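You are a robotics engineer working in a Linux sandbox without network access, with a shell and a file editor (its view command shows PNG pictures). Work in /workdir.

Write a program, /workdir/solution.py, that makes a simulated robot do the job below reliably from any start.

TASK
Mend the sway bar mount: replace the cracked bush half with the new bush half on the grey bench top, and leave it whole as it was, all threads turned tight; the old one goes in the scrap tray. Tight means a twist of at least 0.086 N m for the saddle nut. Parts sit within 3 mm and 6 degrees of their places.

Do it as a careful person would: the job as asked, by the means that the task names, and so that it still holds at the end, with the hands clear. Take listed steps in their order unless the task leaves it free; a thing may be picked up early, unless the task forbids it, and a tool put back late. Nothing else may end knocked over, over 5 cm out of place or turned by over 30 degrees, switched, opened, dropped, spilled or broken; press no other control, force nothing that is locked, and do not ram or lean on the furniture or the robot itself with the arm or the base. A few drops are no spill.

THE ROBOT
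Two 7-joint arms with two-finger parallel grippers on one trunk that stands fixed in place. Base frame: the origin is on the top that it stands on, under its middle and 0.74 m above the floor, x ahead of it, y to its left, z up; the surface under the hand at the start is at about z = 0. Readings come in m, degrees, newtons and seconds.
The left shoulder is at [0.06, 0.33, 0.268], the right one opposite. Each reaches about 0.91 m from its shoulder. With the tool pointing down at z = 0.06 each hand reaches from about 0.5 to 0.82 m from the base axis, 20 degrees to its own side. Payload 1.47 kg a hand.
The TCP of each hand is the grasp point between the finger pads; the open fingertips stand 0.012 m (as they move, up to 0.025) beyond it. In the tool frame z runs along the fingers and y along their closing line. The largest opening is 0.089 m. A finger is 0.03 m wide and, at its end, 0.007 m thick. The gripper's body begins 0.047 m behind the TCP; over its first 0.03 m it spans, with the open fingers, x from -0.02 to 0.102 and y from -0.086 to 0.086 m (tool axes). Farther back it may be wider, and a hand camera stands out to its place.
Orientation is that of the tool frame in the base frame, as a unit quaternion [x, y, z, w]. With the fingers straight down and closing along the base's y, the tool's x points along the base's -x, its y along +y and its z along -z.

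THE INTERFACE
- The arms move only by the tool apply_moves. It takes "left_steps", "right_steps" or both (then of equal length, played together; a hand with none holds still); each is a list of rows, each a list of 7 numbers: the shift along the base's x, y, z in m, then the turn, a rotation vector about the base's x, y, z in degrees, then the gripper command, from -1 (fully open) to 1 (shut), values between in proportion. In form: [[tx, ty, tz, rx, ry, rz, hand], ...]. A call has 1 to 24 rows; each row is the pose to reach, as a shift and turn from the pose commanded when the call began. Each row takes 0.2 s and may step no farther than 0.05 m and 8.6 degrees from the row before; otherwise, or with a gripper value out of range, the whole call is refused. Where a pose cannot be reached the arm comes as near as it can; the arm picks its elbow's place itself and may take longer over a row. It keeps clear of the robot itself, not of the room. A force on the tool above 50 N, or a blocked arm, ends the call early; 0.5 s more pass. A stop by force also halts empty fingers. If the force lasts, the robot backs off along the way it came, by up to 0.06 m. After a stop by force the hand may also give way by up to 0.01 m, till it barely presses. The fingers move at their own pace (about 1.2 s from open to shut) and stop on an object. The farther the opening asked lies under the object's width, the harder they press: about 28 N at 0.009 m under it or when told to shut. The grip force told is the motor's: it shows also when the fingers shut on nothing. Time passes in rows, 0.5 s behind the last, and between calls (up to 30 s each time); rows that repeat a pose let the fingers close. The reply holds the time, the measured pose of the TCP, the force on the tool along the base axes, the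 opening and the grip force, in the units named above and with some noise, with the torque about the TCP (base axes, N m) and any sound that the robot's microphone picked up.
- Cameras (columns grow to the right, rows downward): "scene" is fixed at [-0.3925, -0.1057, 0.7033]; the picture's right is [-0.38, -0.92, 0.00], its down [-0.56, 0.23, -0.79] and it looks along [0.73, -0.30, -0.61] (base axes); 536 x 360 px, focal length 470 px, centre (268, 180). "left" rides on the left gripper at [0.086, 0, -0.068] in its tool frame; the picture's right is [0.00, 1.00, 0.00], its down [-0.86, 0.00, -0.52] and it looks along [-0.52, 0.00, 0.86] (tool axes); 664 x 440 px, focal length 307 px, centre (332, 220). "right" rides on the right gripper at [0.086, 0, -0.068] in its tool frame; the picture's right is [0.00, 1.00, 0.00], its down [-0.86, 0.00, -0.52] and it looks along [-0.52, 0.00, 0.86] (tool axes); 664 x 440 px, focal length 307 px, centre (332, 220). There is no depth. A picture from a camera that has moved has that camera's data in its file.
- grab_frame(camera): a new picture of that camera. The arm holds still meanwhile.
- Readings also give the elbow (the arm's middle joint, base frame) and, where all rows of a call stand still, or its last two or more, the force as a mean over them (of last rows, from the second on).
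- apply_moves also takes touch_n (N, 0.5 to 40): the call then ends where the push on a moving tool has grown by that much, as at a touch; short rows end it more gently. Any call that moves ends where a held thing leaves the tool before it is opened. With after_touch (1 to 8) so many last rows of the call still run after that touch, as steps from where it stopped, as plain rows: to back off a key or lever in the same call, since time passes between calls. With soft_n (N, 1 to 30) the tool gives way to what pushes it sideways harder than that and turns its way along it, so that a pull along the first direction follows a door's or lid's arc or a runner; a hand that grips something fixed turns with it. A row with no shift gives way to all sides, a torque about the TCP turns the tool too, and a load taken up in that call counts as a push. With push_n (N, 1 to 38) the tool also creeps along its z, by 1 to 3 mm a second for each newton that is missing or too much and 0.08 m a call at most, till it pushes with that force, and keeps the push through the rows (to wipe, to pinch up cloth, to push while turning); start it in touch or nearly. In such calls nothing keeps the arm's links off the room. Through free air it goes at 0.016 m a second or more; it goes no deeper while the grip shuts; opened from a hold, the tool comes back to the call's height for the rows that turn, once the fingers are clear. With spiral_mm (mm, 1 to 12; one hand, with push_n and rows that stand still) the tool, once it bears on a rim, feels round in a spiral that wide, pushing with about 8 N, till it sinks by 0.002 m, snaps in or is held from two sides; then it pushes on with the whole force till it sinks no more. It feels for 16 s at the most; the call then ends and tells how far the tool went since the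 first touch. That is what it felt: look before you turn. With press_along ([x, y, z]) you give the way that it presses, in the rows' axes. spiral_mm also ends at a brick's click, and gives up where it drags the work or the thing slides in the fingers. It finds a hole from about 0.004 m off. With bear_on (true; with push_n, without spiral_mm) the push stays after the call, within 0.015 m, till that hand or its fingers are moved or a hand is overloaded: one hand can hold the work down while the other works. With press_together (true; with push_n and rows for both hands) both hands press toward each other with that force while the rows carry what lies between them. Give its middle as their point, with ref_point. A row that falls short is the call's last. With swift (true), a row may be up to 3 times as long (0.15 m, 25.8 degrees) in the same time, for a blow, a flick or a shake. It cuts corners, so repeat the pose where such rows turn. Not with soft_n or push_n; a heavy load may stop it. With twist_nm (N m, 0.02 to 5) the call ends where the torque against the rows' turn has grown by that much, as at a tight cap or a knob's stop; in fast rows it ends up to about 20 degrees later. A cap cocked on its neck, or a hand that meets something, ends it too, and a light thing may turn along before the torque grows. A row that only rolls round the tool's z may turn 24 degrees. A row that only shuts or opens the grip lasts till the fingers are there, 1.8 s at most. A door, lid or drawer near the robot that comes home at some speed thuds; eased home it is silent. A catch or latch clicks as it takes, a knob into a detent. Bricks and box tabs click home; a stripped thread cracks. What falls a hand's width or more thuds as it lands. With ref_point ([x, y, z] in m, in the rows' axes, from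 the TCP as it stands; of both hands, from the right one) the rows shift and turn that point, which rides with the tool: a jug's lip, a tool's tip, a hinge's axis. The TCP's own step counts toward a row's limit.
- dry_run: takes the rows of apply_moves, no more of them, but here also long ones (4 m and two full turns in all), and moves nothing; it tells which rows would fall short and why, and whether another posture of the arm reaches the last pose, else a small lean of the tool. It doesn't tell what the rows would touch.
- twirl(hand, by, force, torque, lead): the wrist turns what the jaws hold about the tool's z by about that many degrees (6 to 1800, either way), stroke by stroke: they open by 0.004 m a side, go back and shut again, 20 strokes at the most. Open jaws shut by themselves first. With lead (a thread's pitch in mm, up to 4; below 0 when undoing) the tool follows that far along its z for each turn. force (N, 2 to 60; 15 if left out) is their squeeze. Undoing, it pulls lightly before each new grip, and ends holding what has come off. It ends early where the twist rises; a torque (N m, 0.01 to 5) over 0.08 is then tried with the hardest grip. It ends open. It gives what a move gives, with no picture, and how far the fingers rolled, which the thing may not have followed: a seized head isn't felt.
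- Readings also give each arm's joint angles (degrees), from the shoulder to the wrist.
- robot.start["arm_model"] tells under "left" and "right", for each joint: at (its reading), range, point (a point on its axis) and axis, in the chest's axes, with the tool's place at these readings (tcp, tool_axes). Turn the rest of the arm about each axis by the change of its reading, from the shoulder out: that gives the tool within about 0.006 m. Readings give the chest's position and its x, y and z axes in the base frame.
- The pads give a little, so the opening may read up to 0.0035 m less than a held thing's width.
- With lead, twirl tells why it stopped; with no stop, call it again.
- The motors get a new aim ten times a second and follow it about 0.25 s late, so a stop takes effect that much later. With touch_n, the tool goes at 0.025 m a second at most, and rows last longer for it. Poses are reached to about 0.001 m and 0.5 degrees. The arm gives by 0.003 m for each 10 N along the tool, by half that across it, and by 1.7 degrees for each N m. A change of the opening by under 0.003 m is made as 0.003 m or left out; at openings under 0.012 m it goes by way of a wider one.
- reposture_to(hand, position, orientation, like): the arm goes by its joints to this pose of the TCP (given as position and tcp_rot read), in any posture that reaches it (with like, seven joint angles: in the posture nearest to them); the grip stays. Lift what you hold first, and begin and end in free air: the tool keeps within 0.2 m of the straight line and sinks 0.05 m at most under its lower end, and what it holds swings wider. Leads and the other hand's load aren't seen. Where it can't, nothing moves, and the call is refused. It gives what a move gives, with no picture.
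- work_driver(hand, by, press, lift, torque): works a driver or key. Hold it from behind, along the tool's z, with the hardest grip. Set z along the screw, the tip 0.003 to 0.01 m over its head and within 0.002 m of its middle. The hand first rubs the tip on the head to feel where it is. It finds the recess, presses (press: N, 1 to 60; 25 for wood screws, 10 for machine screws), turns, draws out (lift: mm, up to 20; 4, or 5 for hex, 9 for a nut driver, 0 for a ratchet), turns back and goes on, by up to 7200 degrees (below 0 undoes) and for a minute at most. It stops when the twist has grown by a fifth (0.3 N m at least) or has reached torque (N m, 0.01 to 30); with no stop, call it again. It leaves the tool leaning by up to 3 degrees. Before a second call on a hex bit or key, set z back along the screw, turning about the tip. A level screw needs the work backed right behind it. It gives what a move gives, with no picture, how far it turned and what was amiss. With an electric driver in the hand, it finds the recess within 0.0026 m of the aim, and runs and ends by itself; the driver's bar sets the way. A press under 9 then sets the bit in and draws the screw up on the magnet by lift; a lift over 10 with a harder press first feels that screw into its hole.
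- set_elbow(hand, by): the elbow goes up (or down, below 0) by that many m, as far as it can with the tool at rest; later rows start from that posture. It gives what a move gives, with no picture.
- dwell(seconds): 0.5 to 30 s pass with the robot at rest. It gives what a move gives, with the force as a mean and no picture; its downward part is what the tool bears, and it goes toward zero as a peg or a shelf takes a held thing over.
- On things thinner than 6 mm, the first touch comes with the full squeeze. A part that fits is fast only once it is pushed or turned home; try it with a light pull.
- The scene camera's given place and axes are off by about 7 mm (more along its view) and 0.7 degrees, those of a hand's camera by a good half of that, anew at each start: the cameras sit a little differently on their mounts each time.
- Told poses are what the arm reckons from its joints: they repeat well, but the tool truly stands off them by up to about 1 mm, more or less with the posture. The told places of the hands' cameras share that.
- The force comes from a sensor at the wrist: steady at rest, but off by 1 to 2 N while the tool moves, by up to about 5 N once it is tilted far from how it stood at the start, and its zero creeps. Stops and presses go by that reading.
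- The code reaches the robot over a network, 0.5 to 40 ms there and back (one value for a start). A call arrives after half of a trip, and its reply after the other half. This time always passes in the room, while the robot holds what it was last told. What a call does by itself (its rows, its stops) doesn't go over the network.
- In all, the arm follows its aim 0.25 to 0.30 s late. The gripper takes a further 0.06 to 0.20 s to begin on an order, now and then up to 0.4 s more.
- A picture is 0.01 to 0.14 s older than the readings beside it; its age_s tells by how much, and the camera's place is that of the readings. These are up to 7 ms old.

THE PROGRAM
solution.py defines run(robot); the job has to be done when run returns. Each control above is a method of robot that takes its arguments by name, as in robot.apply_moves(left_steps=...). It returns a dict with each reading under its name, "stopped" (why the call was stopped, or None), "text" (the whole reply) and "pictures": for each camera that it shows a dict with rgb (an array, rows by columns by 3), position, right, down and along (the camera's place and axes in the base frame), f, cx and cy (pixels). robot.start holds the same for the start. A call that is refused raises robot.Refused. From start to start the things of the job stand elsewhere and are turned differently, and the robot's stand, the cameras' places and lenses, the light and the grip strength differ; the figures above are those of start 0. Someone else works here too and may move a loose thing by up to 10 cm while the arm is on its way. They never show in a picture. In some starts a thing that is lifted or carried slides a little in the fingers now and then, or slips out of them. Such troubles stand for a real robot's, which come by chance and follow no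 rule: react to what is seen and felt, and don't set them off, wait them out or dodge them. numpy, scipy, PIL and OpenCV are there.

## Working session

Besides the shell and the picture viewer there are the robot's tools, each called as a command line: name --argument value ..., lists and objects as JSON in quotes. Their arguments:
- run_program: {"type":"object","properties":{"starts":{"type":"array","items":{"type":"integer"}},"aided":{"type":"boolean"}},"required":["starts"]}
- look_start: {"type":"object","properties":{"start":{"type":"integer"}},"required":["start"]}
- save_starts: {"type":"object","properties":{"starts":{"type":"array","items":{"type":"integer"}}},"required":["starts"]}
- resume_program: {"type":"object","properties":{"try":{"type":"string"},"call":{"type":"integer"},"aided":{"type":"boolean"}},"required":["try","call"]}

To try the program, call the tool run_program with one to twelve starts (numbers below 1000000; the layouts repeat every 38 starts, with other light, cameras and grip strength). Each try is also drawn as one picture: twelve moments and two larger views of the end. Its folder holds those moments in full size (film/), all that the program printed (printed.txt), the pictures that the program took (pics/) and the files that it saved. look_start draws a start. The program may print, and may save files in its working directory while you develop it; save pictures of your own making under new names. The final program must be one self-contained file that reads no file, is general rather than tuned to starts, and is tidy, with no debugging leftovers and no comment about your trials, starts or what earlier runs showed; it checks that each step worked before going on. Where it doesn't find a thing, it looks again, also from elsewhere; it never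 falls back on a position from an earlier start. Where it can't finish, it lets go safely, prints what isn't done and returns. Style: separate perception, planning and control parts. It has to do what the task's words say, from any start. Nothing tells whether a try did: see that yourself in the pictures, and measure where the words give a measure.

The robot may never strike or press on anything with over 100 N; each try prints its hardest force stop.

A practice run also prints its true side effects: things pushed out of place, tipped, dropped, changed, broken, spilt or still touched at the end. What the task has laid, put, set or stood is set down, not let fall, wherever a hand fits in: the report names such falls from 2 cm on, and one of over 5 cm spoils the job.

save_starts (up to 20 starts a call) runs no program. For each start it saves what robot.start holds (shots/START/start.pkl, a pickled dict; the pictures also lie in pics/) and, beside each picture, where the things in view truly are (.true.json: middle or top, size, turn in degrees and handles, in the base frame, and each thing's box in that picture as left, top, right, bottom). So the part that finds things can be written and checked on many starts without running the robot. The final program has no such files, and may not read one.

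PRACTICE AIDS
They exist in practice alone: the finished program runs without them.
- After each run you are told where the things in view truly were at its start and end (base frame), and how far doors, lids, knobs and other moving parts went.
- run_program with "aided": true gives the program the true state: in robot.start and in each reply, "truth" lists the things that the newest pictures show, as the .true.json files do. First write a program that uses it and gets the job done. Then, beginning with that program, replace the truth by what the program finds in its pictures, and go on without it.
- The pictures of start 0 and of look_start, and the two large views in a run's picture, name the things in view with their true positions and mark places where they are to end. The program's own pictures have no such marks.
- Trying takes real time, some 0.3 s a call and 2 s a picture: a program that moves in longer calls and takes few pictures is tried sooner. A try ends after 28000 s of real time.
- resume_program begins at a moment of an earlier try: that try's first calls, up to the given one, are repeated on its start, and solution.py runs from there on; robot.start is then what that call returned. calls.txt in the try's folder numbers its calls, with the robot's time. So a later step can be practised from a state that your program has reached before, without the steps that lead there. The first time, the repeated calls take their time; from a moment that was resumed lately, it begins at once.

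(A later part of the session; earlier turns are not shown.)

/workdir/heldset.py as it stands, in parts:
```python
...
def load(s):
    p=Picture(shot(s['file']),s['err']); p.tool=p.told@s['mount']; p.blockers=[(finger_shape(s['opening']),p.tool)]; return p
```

```bash
cd /workdir && cat src/e_fit.py src/d_vision.py
```

```text
# ---------------------------------------------------------------------------- perception: poses

SURE = 0.55  # the least score of a true sighting
CLEAR = 0.7  # the share of a thing's edges that show when there is no doubt about its pose
LYING = np.array([0.01, 0.01, 2e-4, 0.002, 0.002, 0.2])  # how far a pose may shift and turn in a fit
ROLLING = np.array([0.01, 0.01, 2e-4, 0.002, 0.1, 0.2])
LOOSE = np.array([0.01, 0.01, 0.01, 0.2, 0.2, 0.2])


class Sighting(NamedTuple):
    pose: np.ndarray
    edges: float           # the share of its edges that show where they should
    colour: float          # the share of its faces that have their colour
    count: int             # how many edge points were in view
    firmness: np.ndarray   # how well shifts and turns are fixed: the inverse of their covariance

    @property
    def score(self):
        return (self.edges + 0.5 * self.colour) / 1.5 * min(1.0, self.count / 60)


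NOTHING = Sighting(np.eye(4), 0.0, 0.0, 0, np.zeros((6, 6)))


def best_of(sightings):
    return max(sightings, key=lambda sighting: sighting.score, default=NOTHING)


def difference(first, second):
    """The shift and turn (radians) from one pose to another, as nudged takes them."""
    return np.concatenate([second[:3, 3] - first[:3, 3], np.radians(turn_between(first, second))])


def agreement(shape, pose, pictures, others, shifts, tolerance, most=200):
    """For each shift of the pose: how well edges and colours agree, and how many edge points show."""
    edges, colours = [], []
    for picture in pictures:
        points, ways = picture.outline(shape, pose, others)
        if len(points) < 5:
            continue
        skip = 1 + len(points) // most
        pixels = max(1.3, tolerance * picture.focal / np.linalg.norm(points.mean(0) - picture.eye))
        normals = picture.across(points[::skip], ways[::skip])[1]
        gaps = picture.edge_gaps(picture.project(points[::skip] + shifts[:, None]), normals)
        edges.append((np.exp(-0.5 * (gaps / pixels) ** 2).sum(1) * skip, gaps.shape[1] * skip))
        points, layers = picture.surface(shape, pose, others)
        skip = 1 + len(points) // most
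        hits = picture.read(picture.colours, layers[::skip], picture.project(points[::skip] + shifts[:, None]))
        colours.append((hits.sum(1) * skip, hits.shape[1] * skip))
    count, coloured = (sum(n for _, n in pairs) for pairs in (edges, colours))
    edge = sum((hit for hit, _ in edges), np.zeros(len(shifts))) / max(count, 1)
    return edge, sum(hit for hit, _ in colours) / coloured if coloured else edge, count


def refine(shape, pose, pictures, others, slack, axes=UPRIGHT, reach=6.0):
    """Draws a pose onto the pictures' edges. Slack is how far it may shift and turn along the given axes."""
    both = np.kron(np.eye(2), axes)
    first, prior = pose, both @ np.diag(slack ** -2.0) @ both.T
    for pixels in np.geomspace(reach, 2.0, 4):
        outlines = [(picture, *picture.outline(shape, pose, others)) for picture in pictures]
        start = pose
        for _ in range(5):
            firmness, drive = np.zeros((6, 6)), -prior @ difference(first, pose)
            since = pose @ np.linalg.inv(start)
            for picture, points, ways in outlines:
                if len(points):
                    points = placed(since, points)
                    offsets, pulls, weights = picture.match(points, ways @ since[:3, :3].T, pixels)
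                    rows = np.hstack([pulls, np.cross(points - pose[:3, 3], pulls)])
                    firmness += rows.T @ (rows * weights[:, None]) * 0.5
                    drive += rows.T @ (weights * offsets) * 0.5
            step = np.linalg.solve(firmness + prior, drive)
            pose = nudged(pose, step)
            if np.linalg.norm(step[:3]) + shape.radius * np.linalg.norm(step[3:]) < 1e-4:
                break
    edges, colour, count = agreement(shape, pose, pictures, others, np.zeros((1, 3)), 0.0, 1000)
    return Sighting(pose, edges[0], colour[0], count, firmness)


def lattice(extents, step, axes=UPRIGHT):
    """Shifts along the axes, up to these extents either way."""
    runs = [np.arange(-round(extent / step), round(extent / step) + 1) * step for extent in extents]
    return np.stack(np.meshgrid(*runs), -1).reshape(-1, 3) @ axes.T


def rank(shape, guesses, pictures, others, shifts, step):
    """The guessed poses, each moved by its best shift, the best first."""
    ranked = []
    for guess in guesses:
        edges, colour, count = agreement(shape, guess, pictures, others, shifts, 0.7 * step)
        scores = (edges + 0.5 * colour) * min(1.0, count / 60)
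        ranked.append((scores.max(), pose_of(guess[:3, 3] + shifts[scores.argmax()], guess[:3, :3])))
    return [pose for _, pose in sorted(ranked, key=lambda entry: -entry[0])]


def search(shape, guesses, pictures, others, shifts, step, slack, axes=UPRIGHT, tries=4):
    """The best sighting near any of the guessed poses."""
    ranked = rank(shape, guesses, pictures, others, shifts, step)
    scale = max(picture.focal / np.linalg.norm(ranked[0][:3, 3] - picture.eye) for picture in pictures)
    reach = float(np.clip(1.2 * step * scale, 3.0, 10.0))
    return best_of(refine(shape, pose, pictures, others, slack, axes, reach) for pose in ranked[:tries])


def swung(shape, pose, axis, angles):
    """The pose turned about the thing's middle by each of these angles."""
    middle = placed(pose, shape.middle)
    turns = [Rot.from_rotvec(np.radians(angle) * axis).as_matrix() for angle in angles]
    return [pose_of(middle + turn @ (pose[:3, 3] - middle), turn @ pose[:3, :3]) for turn in turns]


def search_step(shape):
    return float(np.clip(shape.radius / 14, 0.0012, 0.006))


def find_near(kind, guess, pictures, others, slack=LYING, extent=0.006):
    """The thing where it is expected, give or take a little."""
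    step = search_step(kind.shape)
    angles = range(-30, 30, 10) if kind is NUT else (0, -5, 5)
    guesses = swung(kind.shape, guess, UP, angles)
    axes = turned('z', bearing(guess[:, 0]))
    return search(kind.shape, guesses, pictures, others, lattice((extent, extent, 0), step), step, slack, axes, 2)


def find_in_space(shape, guess, pictures, others):
    """The thing about where it is expected, with its height and lean, from views of two sides."""
    step = search_step(shape)
    return search(shape, [guess], pictures, others, lattice([2.5 * step] * 3, step), step, LOOSE)


def find_askew(shape, guesses, pictures, others):
    """The thing near one of these poses, however it leans there, from views of two sides."""
    for angle, spacing, count in ((30, 3.0, 4), (15, 2.0, 2), (7, 1.0, 2)):
        step = spacing * search_step(shape)
        turns = lattice([angle] * 3, angle)
        guesses = [swung(shape, guess, unit(turn), [np.linalg.norm(turn)])[0] for guess in guesses for turn in turns]
        guesses = rank(shape, guesses, pictures, others, lattice([count * step] * 3, step), step)[:4]
    return search(shape, guesses, pictures, others, np.zeros((1, 3)), step, LOOSE)


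def find_on_stud(seat, pictures, others):
    """A nut at any height on its stud."""
    guesses = swung(NUT.shape, seat, UP, range(-30, 30, 10))
    shifts = lattice((0.001, 0.001, 0.005), 0.001) + 0.004 * UP
    slack = np.array([6e-4, 6e-4, 0.004, 0.002, 0.002, 0.2])
    rough = search(NUT.shape, guesses, pictures, others, shifts, 0.001, slack, tries=2).pose
    centred = pose_of(at_height(seat[:3, 3], rough[2, 3]), rough[:3, :3])
    return refine(NUT.shape, centred, pictures, others, slack, reach=4.0)


def find_held(shape, guess, picture, others):
    """The thing between the fingers, where it may have slid and swivelled.

    One picture does not tell a small thing's depth and tilt, so those are left as they are thought to be.
    """
    axes, step = picture.tool[:3, :3], search_step(shape)
    firm = search(shape, [guess], [picture], others, lattice((0.003, 0, 0), step, axes), step,
                  np.array([0.002, 5e-4, 2e-4, 0.01, 0.01, 0.02]), axes)
    if shape.radius < 0.02:
        angles, extents, slack = (0, -15, 15, -30, 30), (0.012, 0, 0), [0.003, 5e-4, 2e-4, 0.01, 0.01, 0.02]
    else:
        angles, extents, slack = range(-35, 36, 5), (0.012, 0, 0.012), [0.006, 5e-4, 0.004, 0.02, 0.2, 0.02]
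    slid = search(shape, swung(shape, guess, axes[:, 1], angles), [picture], others, lattice(extents, step, axes),
                  step, np.array(slack), axes, 3)
    return slid if slid.score > firm.score + (0.12 if shape.radius < 0.02 else 0.06) else firm


def covered(picture, bodies):
    """The pixels that these bodies or the fingers may fill."""
    mask = np.zeros(picture.rgb.shape[:2], np.uint8)
    outlines = [(shape.corners, pose) for shape, pose in bodies]
    outlines += [(prism.corners(), pose) for shape, pose in picture.blockers for prism in shape.prisms]
    for corners, pose in outlines:
        points = placed(pose, corners)
        ahead = (points - picture.eye) @ picture.pose[:3, 2] > 0.01
        if ahead.sum() > 2:
            cv2.fillConvexPoly(mask, cv2.convexHull(picture.project(points[ahead]).astype(np.int32)), 1)
    return cv2.dilate(mask, np.ones((5, 5), np.uint8)) > 0


def likely_places(kind, pictures, masks, centre, extent, count):
    """Places on the bench where the thing's colour, or for a grey thing edges, gather."""
    cell = 0.003
    grid = lattice((extent, extent, 0), cell) + at_height(centre, np.ptp(kind.shape.corners[:, 2]) * 0.6)
    side = round(math.sqrt(len(grid)))
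    total, views = np.zeros(len(grid)), np.zeros(len(grid))
    for picture in pictures:
        if kind.colour:
            evidence = picture.colours[COLOURS.index(kind.colour)]
        else:
            plain = cv2.dilate(picture.colours[1:5].max(0), np.ones((5, 5), np.uint8)) < 0.7
            evidence = cv2.dilate(picture.edges.astype(np.float32), np.ones((3, 3), np.uint8)) * plain
        pixels = picture.project(grid)
        seen = ((pixels > 0) & (pixels < picture.size - 1)).all(1)
        seen &= ~picture.read(covered(picture, masks)[None], 0, pixels)
        total += seen * picture.read(evidence[None], 0, pixels)
        views += seen
    density = (total / np.maximum(views, 1)).reshape(side, side)
    width = min(kind.shape.radius, 0.06) / cell
    density = ndimage.gaussian_filter(density, 0.4 * width) - ndimage.gaussian_filter(density, 1.2 * width)
    peaks = np.flatnonzero((density == ndimage.maximum_filter(density, 5)) & (density > 0.03))
    return [at_height(grid[k], 0) for k in peaks[np.argsort(-density.flat[peaks])][:count]]


def find_lying(kind, pictures, others, places):
    """Sightings of the thing, turned any way, near each of these places on a level surface."""
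    shape, step = kind.shape, 1.3 * search_step(kind.shape)
    shifts = lattice((0.4 * shape.radius + 0.004, 0.4 * shape.radius + 0.004, 0), step)
    sightings = []
    for place in places:
        near = [picture for picture in pictures if picture.shows(place[None] + 0.02 * UP)[0]]
        guesses = []
        for rest in kind.rests:
            period = 360 // sum(abs((rest @ twin @ rest.T)[2, 2] - 1) < 1e-3 for twin in kind.twins)
            guesses += [shape.resting(place, turned('z', yaw) @ rest) for yaw in range(0, period, 12)]
        if near:
            sightings.append(search(shape, guesses, near, others, shifts, step, LYING))
    return sightings


def find_leaflet(pictures, mount, others):
    """The leaflet stands beyond the mount and faces it, roughly."""
    shape = KINDS['leaflet'].shape
    guesses = [mount @ pose_of((x, y, 0), turned('z', yaw))
               for x in (-0.24, -0.08, 0.08, 0.24) for y in (0.22, 0.38) for yaw in range(-32, 33, 4)]
    shifts = lattice((0.084, 0.084, 0), 0.012, mount[:3, :3])
    return search(shape, guesses, pictures, others, shifts, 0.012, LYING * [3, 3, 10, 3, 3, 1], tries=6)


def calibrate(views, mount, camera_error):
    """The mount's pose and the hand camera's error that best explain (picture, sighting) pairs."""
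    spreads = np.array([0.02, 0.02, 1e-4, 0.002, 0.002, 0.2] + [0.004] * 3 + [0.008] * 3)
    wobble = np.diag(np.array([1.5e-4] * 3 + [0.0015] * 3) ** 2)
    roots = [np.linalg.cholesky(np.linalg.inv(np.linalg.inv(seen.firmness + np.eye(6)) + wobble)).T
             for _, seen in views]
    level = pose_of(at_height(mount[:3, 3], 0), turned('z', bearing(mount[:, 0])))

    def unpack(values):
        return nudged(level, values[:6] * spreads[:6]), nudged(np.eye(4), values[6:] * spreads[6:])

    def errors(values):
        pose, error = unpack(values)
        return np.concatenate([values] + [
            root @ difference(seen.pose, picture.pose @ np.linalg.inv(picture.told @ error) @ pose)
            for (picture, seen), root in zip(views, roots)])

    first = np.concatenate([np.zeros(6), difference(np.eye(4), camera_error)]) / spreads
    return unpack(least_squares(errors, first, loss='soft_l1', f_scale=3.0).x)
# ---------------------------------------------------------------------------- perception: pictures

BINS = 8


def unit(vectors):
    return vectors / (np.linalg.norm(vectors, axis=-1, keepdims=True) + 1e-12)


def ramp(values, low, high):
    return np.clip((values - low) / (high - low), 0, 1)


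def colour_maps(rgb):
    """How much each pixel looks like each of COLOURS, with the bench taken as grey."""
    logs = np.log(cv2.GaussianBlur(rgb.astype(np.float32), (0, 0), 1.0) + 6)
    light = logs.mean(2)
    warm, yellow = logs[..., 0] - logs[..., 1], logs[..., 1] - logs[..., 2]
    plain = (light > np.percentile(light, 40)) & (np.abs(warm) < 0.35) & (np.abs(yellow) < 0.35)
    if plain.any():
        warm, yellow = warm - np.median(warm[plain]), yellow - np.median(yellow[plain])
        light = light - np.median(light[plain])
    golden = ramp(yellow, 0.2, 0.4) * ramp(yellow - warm, 0.0, 0.15)
    red = ramp(warm, 0.33, 0.5) * ramp(warm - yellow, 0.05, 0.25)
    maps = {None: 0 * light, 'red': red, 'brass': golden, 'yellow': golden * ramp(yellow, 0.5, 0.8),
            'brown': ramp(warm, 0.04, 0.12) * (1 - red) * (1 - golden),
            'dark': ramp(-light, 0.3, 0.6) * (1 - red) * (1 - golden)}
    return np.stack([maps[colour] for colour in COLOURS]).astype(np.float32)


class Picture:
    """A picture with its camera's place, its edges and its colours."""

    def __init__(self, shot, camera_error=None, blockers=()):
        self.rgb = np.ascontiguousarray(shot['rgb'], np.uint8)
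        axes = np.column_stack([shot['right'], shot['down'], shot['along']])
        self.told = pose_of(shot['position'], Rot.from_matrix(axes).as_matrix())
        self.pose = self.told if camera_error is None else self.told @ camera_error
        self.focal = float(shot['f'])
        self.centre = np.array([shot['cx'], shot['cy']]) - 0.5
        self.size = np.array(self.rgb.shape[1::-1])
        self.blockers = list(blockers)
        self.colours = colour_maps(self.rgb)
        shade = cv2.GaussianBlur(np.sqrt(self.rgb.astype(np.float32) + 8), (0, 0), 0.8)
        self.slopes = [cv2.Sobel(shade, cv2.CV_32F, *way, scale=0.125) for way in ((1, 0), (0, 1))]
        self.grain = max(0.02, float(np.median(np.hypot(*self.slopes).mean(2))))
        self.gaps = self.edge_distances()

    @property
    def eye(self):
        return self.pose[:3, 3]

    def edge_distances(self):
        """For each direction of an edge, how far each pixel is from such an edge."""
        sx, sy = self.slopes
        xx, xy, yy = (sx * sx).mean(2), (sx * sy).mean(2), (sy * sy).mean(2)
        angle = 0.5 * np.arctan2(2 * xy, xx - yy)
        strength = 1000 * np.sqrt(xx + yy)
        low = 1000 * max(0.06, 2.2 * self.grain)
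        self.edges = cv2.Canny((strength * np.cos(angle)).astype(np.int16),
                               (strength * np.sin(angle)).astype(np.int16), low, 2 * low, L2gradient=True) > 0
        way = angle / np.pi * BINS
        return np.stack([cv2.distanceTransform((~self.edges | (np.abs(wrap(way - k, BINS)) > 1.1)).astype(np.uint8),
                                               cv2.DIST_L2, 3) for k in range(BINS)])

    def project(self, points):
        local = (points - self.eye) @ self.pose[:3, :3]
        return self.centre + self.focal * local[..., :2] / np.maximum(local[..., 2:], 1e-3)

    def on_level(self, pixels, z):
        """Where the rays through these pixels meet a level plane."""
        flat = (np.asarray(pixels) - self.centre) / self.focal
        rays = np.concatenate([flat, np.ones_like(flat[..., :1])], -1) @ self.pose[:3, :3].T
        return self.eye + rays * (z - self.eye[2]) / np.minimum(rays[..., 2:], -1e-3)

    def read(self, layers, layer, pixels):
        column, row = np.moveaxis(np.clip(pixels + 0.5, 0, self.size - 1).astype(int), -1, 0)
        return layers[layer, row, column]

    def shows(self, points, bodies=()):
        """Which points are in the picture and behind none of these (shape, pose) pairs or the fingers."""
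        pixels = self.project(points)
        seen = ((pixels > 2) & (pixels < self.size - 3)).all(1)
        for shape, pose in list(bodies) + self.blockers:
            back = np.linalg.inv(pose)
            starts, eye = placed(back, points[seen]), placed(back, self.eye)
            share = np.clip((starts * (starts - eye)).sum(1) / ((starts - eye) ** 2).sum(1), 0, 1)
            near = np.linalg.norm(starts + share[:, None] * (eye - starts), axis=1) < shape.radius
            if near.any():
                seen[np.flatnonzero(seen)[near]] = ~shape.meets(starts[near], eye)
        return seen

    def outline(self, shape, pose, others=()):
        """The points of a shape's edges that should show, and the edges' directions."""
        points = placed(pose, shape.edges[:, 0])
        way, first, second = np.moveaxis(shape.edges[:, 1:] @ pose[:3, :3].T, 1, 0)
        sight = unit(self.eye - points)
        fronts = ((first * sight).sum(1) > 0).astype(int) + ((second * sight).sum(1) > 0)
        keep = ((fronts == 1) | (fronts == 2) & shape.sharp) & (np.abs((way * sight).sum(1)) < 0.95)
        lifted = points + 8e-4 * sight + 1.5e-4 * (first + second)
        keep[keep] = self.shows(lifted[keep], [(shape, pose), *others])
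        return points[keep], way[keep]

    def surface(self, shape, pose, others=()):
        """The points of a shape's coloured faces that should show, and their colours."""
        points, normals = placed(pose, shape.faces[:, 0]), shape.faces[:, 1] @ pose[:3, :3].T
        keep = ((normals * unit(self.eye - points)).sum(1) > 0.25) & (shape.colours > 0)
        keep[keep] = self.shows((points + 4e-4 * normals)[keep], [(shape, pose), *others])
        return points[keep], shape.colours[keep]

    def across(self, points, ways):
        """The pixels of edge points and the picture's directions across those edges."""
        pixels = self.project(points)
        return pixels, unit(self.project(points + 1e-4 * ways) - pixels)[..., ::-1] * [1, -1]

    def edge_gaps(self, pixels, normals):
        bins = np.round(np.arctan2(normals[..., 1], normals[..., 0]) / np.pi * BINS).astype(int) % BINS
        return self.read(self.gaps, bins, pixels)

    def match(self, points, ways, reach):
        """Looks across each edge point for the picture's edge, up to reach pixels away.

        Gives how far off it is, how that changes with the point's place, and how sure it is.
        """
        pixels, normals = self.across(points, ways)
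        steps = np.arange(-math.ceil(reach) - 1, math.ceil(reach) + 1.1, 0.5)
        track = (pixels[:, None] + steps[:, None] * normals[:, None]).astype(np.float32)
        slope = 0
        for aside in (-1, 0, 1):
            line = track + (aside * normals[:, None, ::-1] * [1, -1]).astype(np.float32)
            for k in (0, 1):
                taken = cv2.remap(self.slopes[k], line, None, cv2.INTER_CUBIC, borderMode=cv2.BORDER_REPLICATE)
                slope = slope + taken * normals[:, k, None, None] / 3
        strength = np.sqrt((slope ** 2).mean(2))
        before, here, after = strength[:, :-2], strength[:, 1:-1], strength[:, 2:]
        sure = (here >= before) * (here > after) * ramp(here, 1.5 * self.grain, 0.2 + 2 * self.grain)
        best = np.arange(len(points)), (sure * (1 + 0.3 * here) * np.exp(-(steps[1:-1] / reach) ** 2)).argmax(1)
        bend = np.minimum(before[best] - 2 * here[best] + after[best], -1e-6)
        offsets = steps[1:-1][best[1]] + np.clip(0.25 * (before[best] - after[best]) / bend, -0.25, 0.25)
        depths = (points - self.eye) @ self.pose[:3, 2]
        inward = -(normals * (pixels - self.centre)).sum(1) / self.focal
        pulls = np.column_stack([normals, inward]) @ self.pose[:3, :3].T * (self.focal / depths)[:, None]
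        return offsets, pulls, sure[best] / (1 + (2.5 * offsets / reach) ** 2) ** 2
```

```bash
cd /workdir && cat src/a_base.py src/b_solids.py; cat devnote.py devdrop.py dropset.py droptest.py resume.py dev.py lg.sh lg2.sh ed.py
```

```text
import itertools
import math
from contextlib import suppress
from functools import partial
from typing import NamedTuple

import cv2
import numpy as np
from scipy import ndimage
from scipy.optimize import least_squares
from scipy.spatial import ConvexHull
from scipy.spatial.transform import Rotation as Rot

UP = np.array([0.0, 0.0, 1.0])
FULL_OPENING = 0.0889


class Mishap(Exception):
    """A step went wrong in a way that a new try may mend."""


class Trouble(Exception):
    """The job cannot go on."""


def wrap(angle, period=360.0):
    return (angle + period / 2) % period - period / 2


def heading(yaw):
    return np.array([math.cos(math.radians(yaw)), math.sin(math.radians(yaw)), 0.0])


def bearing(vector):
    return math.degrees(math.atan2(vector[1], vector[0]))


def at_height(point, z):
    return np.array([point[0], point[1], z])


def turned(axis, angle):
    return Rot.from_euler(axis, angle, degrees=True).as_matrix()


def pose_of(position, frame=None):
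    pose = np.eye(4)
    pose[:3, 3] = position
    if frame is not None:
        pose[:3, :3] = frame
    return pose


def placed(pose, points):
    return np.asarray(points) @ pose[:3, :3].T + pose[:3, 3]


def turn_between(first, second):
    """The rotation vector, in degrees, that takes one pose's or frame's axes to another's."""
    return Rot.from_matrix(second[:3, :3] @ first[:3, :3].T).as_rotvec(degrees=True)


def nudged(pose, step):
    """A pose shifted by step[:3] and turned about its own origin by step[3:] (radians)."""
    return pose_of(pose[:3, 3] + step[:3], Rot.from_rotvec(step[3:]).as_matrix() @ pose[:3, :3])


def pointing_down(yaw):
    """The tool frame with the fingers down and the camera toward this yaw."""
    x = heading(yaw)
    return np.column_stack([x, np.cross(-UP, x), -UP])


def tip_reach(opening):
    """How far the fingertips stand beyond the TCP."""
    return float(np.interp(opening, [0.0, 0.017, 0.032, 0.044, 0.052, 0.07, FULL_OPENING],
                           [0.0250, 0.0255, 0.0249, 0.0238, 0.0227, 0.0186, 0.0125]))


# ---------------------------------------------------------------------------- solids

COLOURS = [None, 'red', 'brown', 'brass', 'yellow', 'dark']


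def cross2(a, b):
    return a[..., 0] * b[..., 1] - a[..., 1] * b[..., 0]


def spread(length, spacing):
    """Shares of a length, about one spacing apart."""
    count = max(1, round(length / spacing))
    return (np.arange(count) + 0.5) / count


def arc(radius, first, last, count, centre=(0.0, 0.0)):
    angles = np.radians(np.linspace(first, last, count))
    return list(np.column_stack([np.cos(angles), np.sin(angles)]) * radius + centre)


def circle(radius, centre=(0.0, 0.0), count=20):
    return arc(radius, 0, 360, count + 1, centre)[:-1]


def hexagon(across_flats, first=0.0, centre=(0.0, 0.0)):
    return arc(across_flats / math.sqrt(3), first, first + 300, 6, centre)


def mirrored(half):
    """A whole outline from its half with positive first coordinates."""
    return list(half) + [(-a, b) for a, b in reversed(half) if abs(a) > 1e-9]


def rectangle(half_x, half_y):
    return mirrored([(half_x, -half_y), (half_x, half_y)])


class Prism:
    """An outline drawn out along one axis. Holes are outlines that show on its two ends."""

    def __init__(self, outline, axis, span, colour=None, holes=()):
        outline = np.array(outline, float)
        anticlockwise = cross2(outline, np.roll(outline, -1, 0)).sum() > 0
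        self.outline = outline if anticlockwise else outline[::-1]
        self.sides = np.roll(self.outline, -1, 0) - self.outline
        self.axis, self.order = axis, {'x': [1, 2, 0], 'y': [0, 2, 1], 'z': [0, 1, 2]}[axis]
        self.span = sorted(span)
        self.colour = colour
        self.holes = [np.array(hole) for hole in holes]
        self.box = np.column_stack([[outline.min(0), outline.max(0)], self.span])

    def scaled(self, factors):
        factors = factors[self.order]
        return Prism(self.outline * factors[:2], self.axis, np.multiply(self.span, factors[2]), self.colour)

    def lift(self, flat, along):
        flat, along = np.atleast_2d(flat), np.atleast_1d(along)
        points = np.empty((max(len(flat), len(along)), 3))
        points[:, self.order[:2]] = flat
        points[:, self.order[2]] = along
        return points

    def corners(self):
        return np.vstack([self.lift(self.outline, end) for end in self.span])

    def meets(self, starts, ends):
        """Which of these straight pieces lie partly inside."""
        start = starts[:, self.order]
        run = (ends - starts)[:, self.order] + [1.3e-9, 1.7e-9, 1.1e-9]
        shares = (self.box[:, None] - start) / run
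        first = np.maximum(shares.min(0).max(1), 0)
        last = np.minimum(shares.max(0).min(1), 1)
        hit = last > first
        if hit.any():
            run = run[hit, None, :2]
            offset = self.outline - start[hit, None, :2]
            slant = cross2(run, self.sides) + 1e-30
            on_side, on_run = cross2(offset, run) / slant, cross2(offset, self.sides) / slant
            ahead = (on_side >= 0) & (on_side < 1) & (on_run > first[hit, None] - 1e-7)
            hit[hit] = (ahead & (on_run < last[hit, None])).any(1) | (ahead.sum(1) % 2 == 1)
        return hit

    def side_normals(self):
        return self.sides[:, ::-1] * [1, -1] / np.linalg.norm(self.sides, axis=1)[:, None]

    def edges(self, spacing):
        """Points on the edges, with the edge's direction and the normals of its two faces."""
        normals = self.side_normals()
        low, high = self.span
        runs = []
        for k, corner in enumerate(self.outline):
            along = low + (high - low) * spread(high - low, spacing)
            runs.append((self.lift(corner, along), self.lift((0, 0), 1),
                         self.lift(normals[k - 1], 0), self.lift(normals[k], 0)))
        for ring in [self.outline] + self.holes:
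            for k, (corner, side) in enumerate(zip(ring, np.roll(ring, -1, 0) - ring)):
                length = np.linalg.norm(side)
                flat = corner + np.outer(spread(length, spacing), side)
                for end, outward in ((low, -1), (high, 1)):
                    cap = self.lift((0, 0), outward)
                    wall = self.lift(normals[k], 0) if ring is self.outline else cap
                    runs.append((self.lift(flat, end), self.lift(side / length, 0), cap, wall))
        return np.concatenate([np.stack(np.broadcast_arrays(*run), 1) for run in runs])

    def faces(self, spacing):
        """Points on the faces, with their normals."""
        low, high = self.span
        along = low + (high - low) * spread(high - low, spacing)
        runs = []
        for corner, side, normal in zip(self.outline, self.sides, self.side_normals()):
            for share in spread(np.linalg.norm(side), spacing):
                runs.append((self.lift(corner + share * side, along), self.lift(normal, 0)))
        size = self.box[1] - self.box[0]
        grid = np.array([(a, b) for a in spread(size[0], spacing) for b in spread(size[1], spacing)])
        grid = self.box[0, :2] + grid * size[:2]
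        middle = self.lift(grid, (low + high) / 2)
        grid = grid[self.meets(middle, middle)]
        for hole in self.holes:
            centre = hole.mean(0)
            grid = grid[np.linalg.norm(grid - centre, axis=1) > np.linalg.norm(hole[0] - centre)]
        if len(grid):
            runs += [(self.lift(grid, end), self.lift((0, 0), way)) for end, way in ((low, -1), (high, 1))]
        return np.concatenate([np.stack(np.broadcast_arrays(*run), 1) for run in runs])


class Hull:
    """The convex cover of some points."""

    def __init__(self, points):
        hull = ConvexHull(points)
        self.corners = points[hull.vertices]
        self.planes = np.unique(hull.equations.round(5), axis=0)
        self.radius = np.linalg.norm(self.corners, axis=1).max()
        self.middle = (points.min(0) + points.max(0)) / 2
        self.pieces = [self]


class Shape(Hull):
    """A rigid thing made of prisms, with sample points on its edges and faces."""

    def __init__(self, prisms, spacing):
        super().__init__(np.vstack([prism.corners() for prism in prisms]))
        self.prisms = prisms
        self.pieces = [Hull(prism.corners()) for prism in prisms]
        edges = np.concatenate([prism.edges(spacing) for prism in prisms])
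        point, first, second = edges[:, 0], edges[:, 2], edges[:, 3]
        covered = [self.holds(point + 4e-4 * out - 1e-4 * back) for out, back in
                   ((first, second), (second, first), (first + second, 0 * first))]
        self.edges = edges[~(covered[0] | covered[1] | covered[2])]
        likeness = (self.edges[:, 2] * self.edges[:, 3]).sum(1)
        self.sharp = (likeness < 0.9) | (likeness > 0.9999)
        faces = [prism.faces(1.6 * spacing) for prism in prisms]
        colours = np.repeat([COLOURS.index(prism.colour) for prism in prisms], [len(f) for f in faces])
        faces = np.concatenate(faces)
        outside = ~self.holds(faces[:, 0] + 4e-4 * faces[:, 1])
        self.faces, self.colours = faces[outside], colours[outside]

    def meets(self, starts, ends):
        return np.any([prism.meets(starts, ends) for prism in self.prisms], axis=0)

    def holds(self, points):
        return self.meets(points, points)

    def squashed(self, axis, factor):
        return Shape([prism.scaled(1 + (factor - 1) * np.abs(axis)) for prism in self.prisms], 0.003)

    def resting(self, position, frame):
        """Its pose when it lies, so turned, with its middle over this point of a level surface."""
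        return pose_of(position - at_height(frame @ self.middle, (self.corners @ frame[2]).min()), frame)


class Assembly(Shape):
    """Several shapes, each with its pose, taken as one."""

    def __init__(self, members):
        Hull.__init__(self, np.vstack([placed(pose, shape.corners) for shape, pose in members]))
        self.members = [(shape, np.linalg.inv(pose)) for shape, pose in members]
        self.edges = np.concatenate([self.carried(shape.edges, pose) for shape, pose in members])
        self.faces = np.concatenate([self.carried(shape.faces, pose) for shape, pose in members])
        self.sharp = np.concatenate([shape.sharp for shape, _ in members])
        self.colours = np.concatenate([shape.colours for shape, _ in members])

    @staticmethod
    def carried(samples, pose):
        samples = samples @ pose[:3, :3].T
        samples[:, 0] += pose[:3, 3]
        return samples

    def meets(self, starts, ends):
        return np.any([shape.meets(placed(back, starts), placed(back, ends)) for shape, back in self.members], axis=0)
import time as _time
_LOG=open('log.txt','w'); _T0=_time.time()
def note(*items):
    out=[]
    if items[0]=='STEP':
        import pickle; job,index=items[-2:]; items=items[:-2]+(index,)
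        pickle.dump(dict(poses=job.scene.poses,seats=job.scene.seats,err=job.scene.camera_error,posture=job.arm.posture,mounts=job.arm.camera_mounts,aim=job.arm.aim,asked=job.arm.asked,clock=job.arm.reply['clock']),open(f'state{index}.pkl','wb'))
    for i in items:
        if isinstance(i,Sighting): i='%s y%.1f t%.1f e%.2f c%.2f n%d s%.2f'%(i.pose[:3,3].round(4),bearing(i.pose[:,0]),math.degrees(math.acos(np.clip(i.pose[2,2],-1,1))),i.edges,i.colour,i.count,i.score)
        elif isinstance(i,np.ndarray): i=i.round(4 if np.abs(i).max()<.6 else 1).tolist()
        elif isinstance(i,float): i=round(i,4)
        out.append(str(i))
    print(' '.join(out),file=_LOG,flush=True)
    if items[0] in ('MISHAP',): print(' '.join(out))
_play=Arm.play
def _logged(self,*a,**k):
    o=_play(self,*a,**k)
    if o not in ('done','touch','twist'): note('!!',o,self.reply['stopped'],[v for key,v in self.reply.items() if 'reach' in key])
    for key in self.reply:
        if 'sound' in key or 'heard' in key: note('sound',self.reply[key])
    return o
Arm.play=_logged
_can=Arm.can_follow
def _canlog(self,poses):
    poses=list(poses); box=[]; robot=self.robot
    class Spy:
        Refused=robot.Refused
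        def dry_run(s,**k):
            try: r=robot.dry_run(**k)
            except robot.Refused as e: box.append('REFUSED '+str(e)); raise
            box.append(r['text']); return r
    self.robot=Spy()
    try: ok=_can(self,poses)
    finally: self.robot=robot
    if not ok: note('no:',poses[-1][:3,3],round(self.strain(poses[-1])),box[0][:260].replace('\n',' '))
    return ok
Arm.can_follow=_canlog
_pic=Arm.picture
def _piclog(self,*a,**k):
    p=_pic(self,*a,**k); note('pic t=%.1f real=%.0f'%(self.reply['clock'],_time.time()-_T0)); return p
Arm.picture=_piclog
import os as _os, pickle as _pk
_rng=np.random.default_rng(int.from_bytes(_os.urandom(4),'little')); _DROPS=[]
DROP_P,DROP_MAX=0.3,5
_carry=Hand.carry
def _truth(hand,name):
    word={'first nut':'saddle nut','second nut':'saddle nut','clamp':'saddle clamp','bar':'bar stub','cracked half':'cracked bush half'}.get(name,'bush half')
    t=hand._shot.get('truth') or []
    t=t.get('things',t) if isinstance(t,dict) else t
    return [(o['centre'],o['yaw'],o['tilt']) for o in t if o['name']==word]
def _dropping(self,places_for):
    name=self.hold.name
    if len(_DROPS)>=DROP_MAX or _DROPS.count(name)>=1 or _rng.random()>DROP_P: return _carry(self,places_for)
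    plan=self.planner.delivery(self.hold,places_for(self.hold),self.arm.aim,self.arm.wound)
    if not plan: return None
    place,route=plan
    self.lift_to(route[0])
    rows=filled([self.arm.aim]+thinned([self.arm.aim]+route),0.02,8.0)
    k=int(_rng.integers(0,len(rows)+1)); _DROPS.append(name)
    if k>3: self.expect(self.arm.follow(rows[:k-3],0.02))
    rows=(rows[max(k-3,0):k+1]+[rows[min(k,len(rows)-1)]]*2)
    n=min(k,3)//2
    self.arm.play(rows+rows[-1:]*4,[0]*n+[self.gape]*(len(rows)-n+4))
    self.arm.open_to(0)
    self.scene.poses[name]=self.arm.pose@self.hold.pose
    note('DROP',name,self.scene.middle(name))
    self.hold=None; self.missing=name
    self.arm.open_to(FULL_OPENING); self.withdraw()
    pics=[]; c=self.scene.middle(name)
    for z,strain in ((0.2,0),(0.2,70),(0.2,-70)):
        if self.go_to(self.view_over(c,z,strain)):
            self._shot=self.arm.robot.grab_frame(camera='right'); s=self._shot['pictures']['right']
            pics.append((s,self.arm.picture(self.scene.camera_error,s).tool))
    tr=_truth(self,name); note('TRUTH',tr)
    _pk.dump(dict(name=name,pics=pics,poses=self.scene.poses,seats=self.scene.seats,err=self.scene.camera_error,truth=tr),open(f'drop{len(_DROPS)}.pkl','wb'))
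    raise Mishap(f'the {name} was dropped')
Hand.carry=_dropping
exec(open('/workdir/dev.py').read())
def note(*items):
    if VERB: print('   ',*[show(i) if isinstance(i,Sighting) else i for i in items])
VERB=False
def load_drop(f):
    d=pickle.load(open(f,'rb'))
    sc=Scene([np.zeros(3),np.array([.06,-.33,0]),np.array([.06,.33,0])]); sc.poses=dict(d['poses']); sc.seats=d['seats']
    pics=[]
    for s,tool in d['pics']:
        p=Picture(s,d['err']); p.tool=tool; p.blockers=[(finger_shape(.0888),tool)]; pics.append(p)
    return d,sc,pics
exec(open('/workdir/dropset.py').read())
for f in sorted(glob.glob(sys.argv[1])):
    d,sc,pics=load_drop(f); t=time.time(); n=d['name']
    ok=sc.search(n,pics[:2],.13); k=2
    if not ok: ok=sc.search(n,pics,.16); k=3
    m=sc.middle(n); tr=min(d['truth'],key=lambda t:np.linalg.norm(np.array(t[0])-m)) if d['truth'] else None
    print(f[5:],n,ok,k,m.round(3),round(tilt_of(sc.poses[n])),'truth',tr,'%.0fs'%(time.time()-t))
"""resume.py RUN STEP : builds solution.py that goes on from that step; prints the call number"""
import sys,glob,pickle,os,re
d=glob.glob(f'runs/{sys.argv[1]}*')[0]; k=int(sys.argv[2]); st=pickle.load(open(f'{d}/state{k}.pkl','rb'))
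calls=[(int(l.split()[0]),float(l.split()[1]),l.split()[3]) for l in open(d+'/calls.txt')]
c=[n for n,t,w in calls if t<=st['clock']+.051 and w!='grab_frame' and w!='dry_run'][-1]
open('/tmp/res.py','w').write(f'''
_steps=Job.steps
def _resumed(job):
    import pickle; st=pickle.loads({pickle.dumps(st)!r})
    job.scene.poses,job.scene.seats,job.scene.camera_error=st['poses'],st['seats'],st['err']
    job.arm.posture,job.arm.camera_mounts,job.arm.aim,job.arm.asked=st['posture'],st['mounts'],st['aim'],st['asked']
    return [(w,(f if {k}<=i<{sys.argv[3] if len(sys.argv)>3 else 99} else (lambda:None))) for i,(w,f) in enumerate(_steps(job))]
Job.steps=_resumed
_init=Arm.__init__
def _arm_init(self,robot,side):
    if 'arm_model' not in robot.start:
        robot.start['arm_model']={{'right':{{'point':[[.06,-.33,0]]}},'left':{{'point':[[.06,.33,0]]}}}}; robot.start.setdefault('chest position',[0,0,.268])
    _init(self,robot,side)
Arm.__init__=_arm_init
''')
os.system('./build.sh devnote.py /tmp/res.py'); print(os.path.basename(d),'call',c)
import glob,json,time,pickle,sys
for _f in sorted(glob.glob('/workdir/src/[a-z]*_*.py')): exec(compile(open(_f).read(),_f,'exec'))
from mont import mont
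def shot(f):
    c=json.load(open(f.replace('.png','.json'))); c={k:np.array(v) for k,v in c.items()}; c['rgb']=cv2.imread(f)[...,::-1].copy(); return c
CAM=pose_of([.0865,0,-.068],Rot.from_matrix(np.column_stack([[0,1,0],[-.857,0,-.515],[-.515,0,.857]])).as_matrix())
def pic(f,err=None,w=.0888):
    p=Picture(shot(f) if isinstance(f,str) else f,err)
    if abs(p.focal-306.6)<.2: p.blockers=[(finger_shape(w),p.told@np.linalg.inv(CAM))]
    return p
def overlay(pic,bodies,s=2,box=None,gamma=1.4):
    im=(255*(pic.rgb/255)**(1/gamma)).astype('u1'); im=cv2.resize(im,None,fx=s,fy=s,interpolation=cv2.INTER_CUBIC)
    allp=[]
    for i,(sh,po) in enumerate(bodies):
        p,w=pic.outline(sh,po,bodies[:i]+bodies[i+1:])
        uv=pic.project(p); allp.append(uv)
        for u,v in (uv+.5)*s-.5: cv2.circle(im,(int(round(u)),int(round(v))),1,[(0,255,0),(0,255,255),(255,0,255),(80,120,255),(255,255,255)][i%5],-1)
    if isinstance(box,str):
        a=np.vstack(allp); box=np.r_[np.maximum(a.min(0)-20,0),a.max(0)+20].astype(int)
    if box is not None: im=im[box[1]*s:box[3]*s,box[0]*s:box[2]*s]
    return im
def show(s):
    if s is None: return 'None'
    return '%s yaw %.1f tilt %.1f  e %.2f c %.2f n %d s %.2f'%(s.pose[:3,3].round(4),bearing(s.pose[:,0]),math.degrees(math.acos(np.clip(s.pose[2,2],-1,1))),s.edges,s.colour,s.count,s.score)
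#!/bin/bash
# lg.sh RUN_start [from-pattern] [width]: condensed log
grep -v "^pic" runs/$1*/log.txt | sed -n "/${2:-STEP}/,\$p" | sed -E 's/right hand would fall short: //; s/the arm would meet //; s/\(1 is at the shoulder\)//; s/; (no clear|another posture).*//; s/row (([0-9]+, ){2})([0-9]+, )+/row \1../' | cut -c1-${3:-170} | awk '{k=$1" "$2" "$3" "$4" "$5; if(k!=p || $1!="no:")print; p=k}'
#!/bin/bash
# lg2.sh RUN_start from-pattern to-pattern [width]: log with runs of 'no:' lines collapsed
./lg.sh $1 "$2" ${4:-150} | sed "/${3:-NEVER}/q" | grep -v "^stand \|^offset\|^stroke\|^twists\|^pull" | awk '/^no:/{n++; if(n<=2)print; next} {if(n>2)print "   (" n " no)"; n=0; print}'
def sub(f,a,b,n=1):
    f='/workdir/src/'+f if '/' not in f else f
    s=open(f).read(); assert s.count(a)>=1,(f,a[:60]); open(f,'w').write(s.replace(a,b) if n==0 else s.replace(a,b,n))
def between(f,a,b,new):
    """replaces from the text a up to (not including) the text b"""
    f='/workdir/src/'+f; s=open(f).read(); i=s.index(a); j=s.index(b,i+1) if b else len(s); open(f,'w').write(s[:i]+new+s[j:])
```

```bash
cd /workdir && for d in runs/03[3579]* runs/04*; do [ -f $d/log.txt ] && { echo "== $d"; grep -h "^measured bar\|MISHAP" $d/log.txt | cut -c1-150; }; done 2>/dev/null | head -170
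```

```text
== runs/033_start0
MISHAP the new half left the fingers
measured bar [ 0.2103 -0.2562  0.0464] y-44.8 t4.8 e0.82 c1.00 n469 s0.88 [-0.6, -2.4, -1.7] [-0.3, 4.8, 0.1]
MISHAP the bar does not sit right
measured bar [ 0.212  -0.2548  0.0467] y-44.9 t5.0 e0.81 c1.00 n468 s0.87 [-0.5, -0.2, -1.4] [-0.1, 5.1, 0.0]
MISHAP the bar does not sit right
measured bar [ 0.2123 -0.2546  0.0466] y-44.9 t5.1 e0.80 c1.00 n468 s0.87 [-0.4, 0.1, -1.5] [-0.1, 5.1, 0.0]
MISHAP the upper half does not sit right
MISHAP the upper half does not sit right
MISHAP the clamp does not sit right
== runs/035_start0
measured bar [ 0.2116 -0.2544  0.0462] y-44.9 t15.9 e0.82 c0.98 n462 s0.88 [-1.0, -0.1, -1.9] [-0.1, -18.3, 0.1]
MISHAP the bar does not sit right
measured bar [ 0.2126 -0.2544  0.0461] y-45.1 t5.8 e0.82 c0.99 n469 s0.88 [-0.3, 0.6, -2.0] [-0.2, 3.3, 0.0]
== runs/035_start10
measured bar [ 0.1763 -0.2191  0.0467] y-44.9 t5.7 e0.85 c0.99 n471 s0.90 [-0.2, -0.0, -1.4] [-0.1, 2.0, 0.1]
== runs/035_start12
== runs/035_start15
== runs/035_start27
MISHAP the first nut is out of reach
MISHAP the first nut is out of reach
MISHAP the first nut is out of reach
MISHAP the first nut is out of reach
MISHAP the first nut is out of reach
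MISHAP the first nut is out of reach
MISHAP the first nut is out of reach
MISHAP the first nut is out of reach
== runs/035_start3
MISHAP a move ended as short
measured bar [ 0.2118 -0.2543  0.0469] y-44.9 t5.5 e0.90 c0.97 n470 s0.92 [-0.3, 0.2, -1.2] [-0.1, 2.4, 0.1]
== runs/037_start12
== runs/037_start15
measured bar [ 0.2123 -0.2551  0.0466] y-45.1 t9.0 e0.87 c0.97 n472 s0.91 [0.6, -0.4, -1.6] [-0.2, 5.6, 0.1]
MISHAP the bar does not sit right
measured bar [ 0.2124 -0.2539  0.0464] y-45.1 t8.1 e0.87 c0.95 n473 s0.90 [-0.2, 0.5, -1.8] [-0.3, 4.7, 0.1]
MISHAP the bar does not sit right
measured bar [ 0.2125 -0.2545  0.0465] y-45.2 t9.4 e0.86 c0.98 n473 s0.90 [0.3, 0.2, -1.7] [-0.2, 6.0, -0.1]
== runs/037_start20
MISHAP it left the fingers
== runs/037_start27
MISHAP the mount does not show well enough
MISHAP the mount does not show well enough
MISHAP the mount does not show well enough
MISHAP the mount does not show well enough
MISHAP the mount does not show well enough
MISHAP the mount does not show well enough
MISHAP the mount does not show well enough
MISHAP the mount does not show well enough
== runs/037_start29
measured bar [ 0.2121 -0.2543  0.0472] y-45.0 t5.2 e0.83 c0.96 n469 s0.87 [-0.1, 0.2, -1.0] [-0.1, 2.1, 0.1]
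== runs/037_start35
MISHAP the mount does not show well enough
MISHAP the mount does not show well enough
MISHAP the mount does not show well enough
MISHAP the mount does not show well enough
MISHAP the mount does not show well enough
MISHAP the mount does not show well enough
MISHAP the mount does not show well enough
MISHAP the mount does not show well enough
== runs/039_start12
MISHAP the new half does not sit right
MISHAP the new half is stuck
MISHAP the new half is stuck
MISHAP the new half is stuck
MISHAP the new half is stuck
MISHAP the new half is stuck
MISHAP the new half is stuck
MISHAP the new half is stuck
== runs/039_start13
MISHAP it left the fingers
MISHAP it left the fingers
measured bar [ 0.2116 -0.2547  0.0469] y-45.2 t5.5 e0.85 c0.96 n457 s0.88 [-0.6, -0.1, -1.3] [-0.2, 2.2, 0.1]
== runs/039_start20
MISHAP it left the fingers
== runs/039_start27
MISHAP the cracked half is stuck
measured bar [0.1701 0.1698 0.0468] y-90.1 t6.2 e0.77 c0.97 n469 s0.84 [-0.0, -0.5, -1.4] [0.3, 3.1, -0.0]
== runs/039_start35
MISHAP the fingers lost the flats of the first nut
measured bar [0.1698 0.17   0.0465] y-89.8 t9.4 e0.83 c0.96 n483 s0.87 [0.4, -0.3, -1.7] [-0.3, 6.6, 0.1]
MISHAP the bar does not sit right
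measured bar [0.1695 0.1705 0.0465] y-89.9 t5.9 e0.82 c0.98 n475 s0.87 [-0.0, -0.6, -1.7] [-0.2, 3.1, 0.0]
MISHAP it left the fingers
== runs/039_start36
MISHAP it left the fingers
measured bar [ 0.2118 -0.2543  0.0466] y-45.0 t6.3 e0.83 c0.99 n456 s0.88 [-0.4, -0.1, -1.5] [-0.1, 2.9, 0.0]
== runs/040_start1
MISHAP the first nut was dropped
MISHAP the second nut was dropped
MISHAP the fingers met something on their way to the second nut
MISHAP the fingers did not close on the second nut as they should
MISHAP the fingers met something on their way to the second nut
MISHAP the fingers met something on their way to the second nut
== runs/040_start2
MISHAP the second nut was dropped
== runs/040_start4
MISHAP the first nut was dropped
MISHAP the fingers lost the flats of the first nut
MISHAP the second nut was dropped
== runs/040_start5
MISHAP the clamp was dropped
MISHAP the clamp is never where it was
MISHAP the clamp is never where it was
MISHAP the clamp was dropped
== runs/041_start1
MISHAP the second nut was dropped
MISHAP the clamp was dropped
MISHAP the bar was dropped
MISHAP the bar left the fingers
MISHAP a move ended as short
MISHAP the cracked half was dropped
MISHAP the new half does not sit right
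measured bar [ 0.2126 -0.2538  0.0467] y-45.7 t5.0 e0.85 c0.98 n465 s0.89 [0.0, -0.5, -1.4] [-0.2, 5.0, -0.4]
MISHAP the bar does not sit right
measured bar [ 0.2128 -0.2538  0.0466] y-45.4 t5.6 e0.84 c0.99 n465 s0.89 [0.1, -0.4, -1.5] [-0.2, 5.6, -0.2]
MISHAP the bar does not sit right
measured bar [ 0.2117 -0.2547  0.0468] y-45.9 t5.3 e0.84 c0.99 n468 s0.89 [0.0, -1.7, -1.3] [-0.3, 5.4, -0.6]
MISHAP the first nut is not tight on its seat
== runs/041_start2
MISHAP the second nut was dropped
MISHAP the bar was dropped
MISHAP the bar left the fingers
MISHAP a move ended as short
measured bar [ 0.2117 -0.2559  0.0467] y-45.5 t5.9 e0.86 c0.98 n474 s0.90 [0.3, -1.6, -1.4] [0.0, -8.7, -0.0]
MISHAP the bar does not sit right
measured bar [ 0.2127 -0.255   0.0463] y-45.4 t6.1 e0.86 c0.98 n475 s0.90 [0.3, -0.3, -1.8] [-0.2, -8.9, 0.1]
MISHAP the bar does not sit right
measured bar [ 0.2128 -0.2548  0.0468] y-45.5 t6.5 e0.84 c0.98 n475 s0.89 [0.3, -0.0, -1.3] [0.0, -9.3, -0.0]
MISHAP the clamp was dropped
== runs/041_start4
MISHAP the upper half was dropped
MISHAP the bar was dropped
measured bar [ 0.2107 -0.2556  0.0469] y-45.1 t1.2 e0.84 c0.97 n472 s0.89 [-0.2, -1.1, -1.2] [-0.1, -4.3, 0.1]
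MISHAP the upper half does not sit right
== runs/041_start5
MISHAP the bar was dropped
MISHAP the tray has moved
MISHAP the cracked half was dropped
MISHAP the new half was dropped
measured bar [ 0.2114 -0.2554  0.0466] y134.8 t5.8 e0.79 c0.98 n472 s0.86 [-0.0, -1.0, -1.5] [-0.2, -9.0, 0.1]
MISHAP the bar does not sit right
measured bar [ 0.2121 -0.2548  0.0467] y134.8 t5.7 e0.80 c0.98 n476 s0.86 [0.0, -0.0, -1.5] [-0.2, -8.9, 0.1]
MISHAP the bar does not sit right
measured bar [ 0.2118 -0.2548  0.0464] y134.9 t5.7 e0.82 c0.98 n473 s0.87 [-0.2, -0.3, -1.8] [-0.3, -8.8, 0.2]
MISHAP the upper half was dropped
MISHAP the clamp was dropped
```

```bash
cd /workdir && ls runs/039_start13 runs/039_start13/film | head -40; cat runs/039_start13/printed.txt | head; python3 - <<'P'
import json,glob
f=sorted(glob.glob('shots/0/pics/*scene*.true.json')+glob.glob('shots/0/*scene*.true.json'))
print(f)
d=json.load(open(f[0]))
for t in (d['things'] if isinstance(d,dict) else d): print(t)
P
```

```text
runs/039_start13:
calls.txt
film
film.png
log.txt
pics
printed.txt
solution.py
state0.pkl
state1.pkl
state10.pkl
state11.pkl
state12.pkl
state13.pkl
state14.pkl
state15.pkl
state2.pkl
state3.pkl
state4.pkl
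state5.pkl
state6.pkl
state7.pkl
state8.pkl
state9.pkl

runs/039_start13/film:
00_0s.png
01_34s.png
02_58s.png
03_113s.png
04_147s.png
05_188s.png
06_242s.png
07_306s.png
08_380s.png
09_525s.png
10_654s.png
11_767s.png
MISHAP it left the fingers
MISHAP it left the fingers
The mount is mended.
['shots/0/pics/000_scene.true.json']
{'name': 'bush half', 'centre': [0.204, -0.476, 0.014], 'size': [0.065, 0.044, 0.029], 'yaw': 85.0, 'tilt': 0, 'foot_top_z': [0.0, 0.029], 'box': [319, 221, 340, 249]}
{'name': 'bar stub', 'centre': [0.212, -0.255, 0.048], 'size': [0.053, 0.124, 0.046], 'yaw': -45.0, 'tilt': 3, 'foot_top_z': [0.024, 0.073], 'box': [183, 234, 250, 272]}
{'name': 'bush half', 'centre': [0.212, -0.255, 0.063], 'size': [0.065, 0.044, 0.029], 'yaw': -45.0, 'tilt': 180, 'foot_top_z': [0.049, 0.078], 'box': [197, 230, 234, 268]}
{'name': 'saddle clamp', 'centre': [0.212, -0.255, 0.066], 'size': [0.164, 0.032, 0.034], 'yaw': -45.0, 'tilt': 0, 'foot_top_z': [0.049, 0.083], 'box': [187, 221, 242, 286]}
{'name': 'saddle nut', 'centre': [0.165, -0.208, 0.061], 'size': [0.021, 0.02, 0.013], 'yaw': -45.0, 'tilt': 0, 'foot_top_z': [0.054, 0.067], 'box': [193, 267, 205, 280]}
{'name': 'saddle nut', 'centre': [0.259, -0.301, 0.061], 'size': [0.021, 0.02, 0.013], 'yaw': -45.0, 'tilt': 0, 'foot_top_z': [0.054, 0.067], 'box': [226, 221, 237, 232]}
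{'name': 'cracked bush half', 'centre': [0.212, -0.255, 0.034], 'size': [0.065, 0.044, 0.029], 'yaw': -45.0, 'tilt': 0, 'foot_top_z': [0.02, 0.049], 'box': [198, 261, 225, 276]}
{'name': 'tray', 'top': [0.422, -0.352, 0.004], 'size': [0.144, 0.114], 'yaw': 152.0}
{'name': 'leaflet', 'centre': [0.404, -0.029, 0.133], 'size': [0.42, 0.193, 0.265], 'yaw': -42.0, 'tilt': 0, 'foot_top_z': [0.0, 0.265], 'box': [0, 76, 176, 332]}
{'name': 'scrap tray', 'centre': [0.422, -0.352, 0.015], 'size': [0.15, 0.12, 0.03], 'yaw': 152.0, 'tilt': 0, 'foot_top_z': [0.0, 0.03], 'box': [198, 184, 239, 216]}
```

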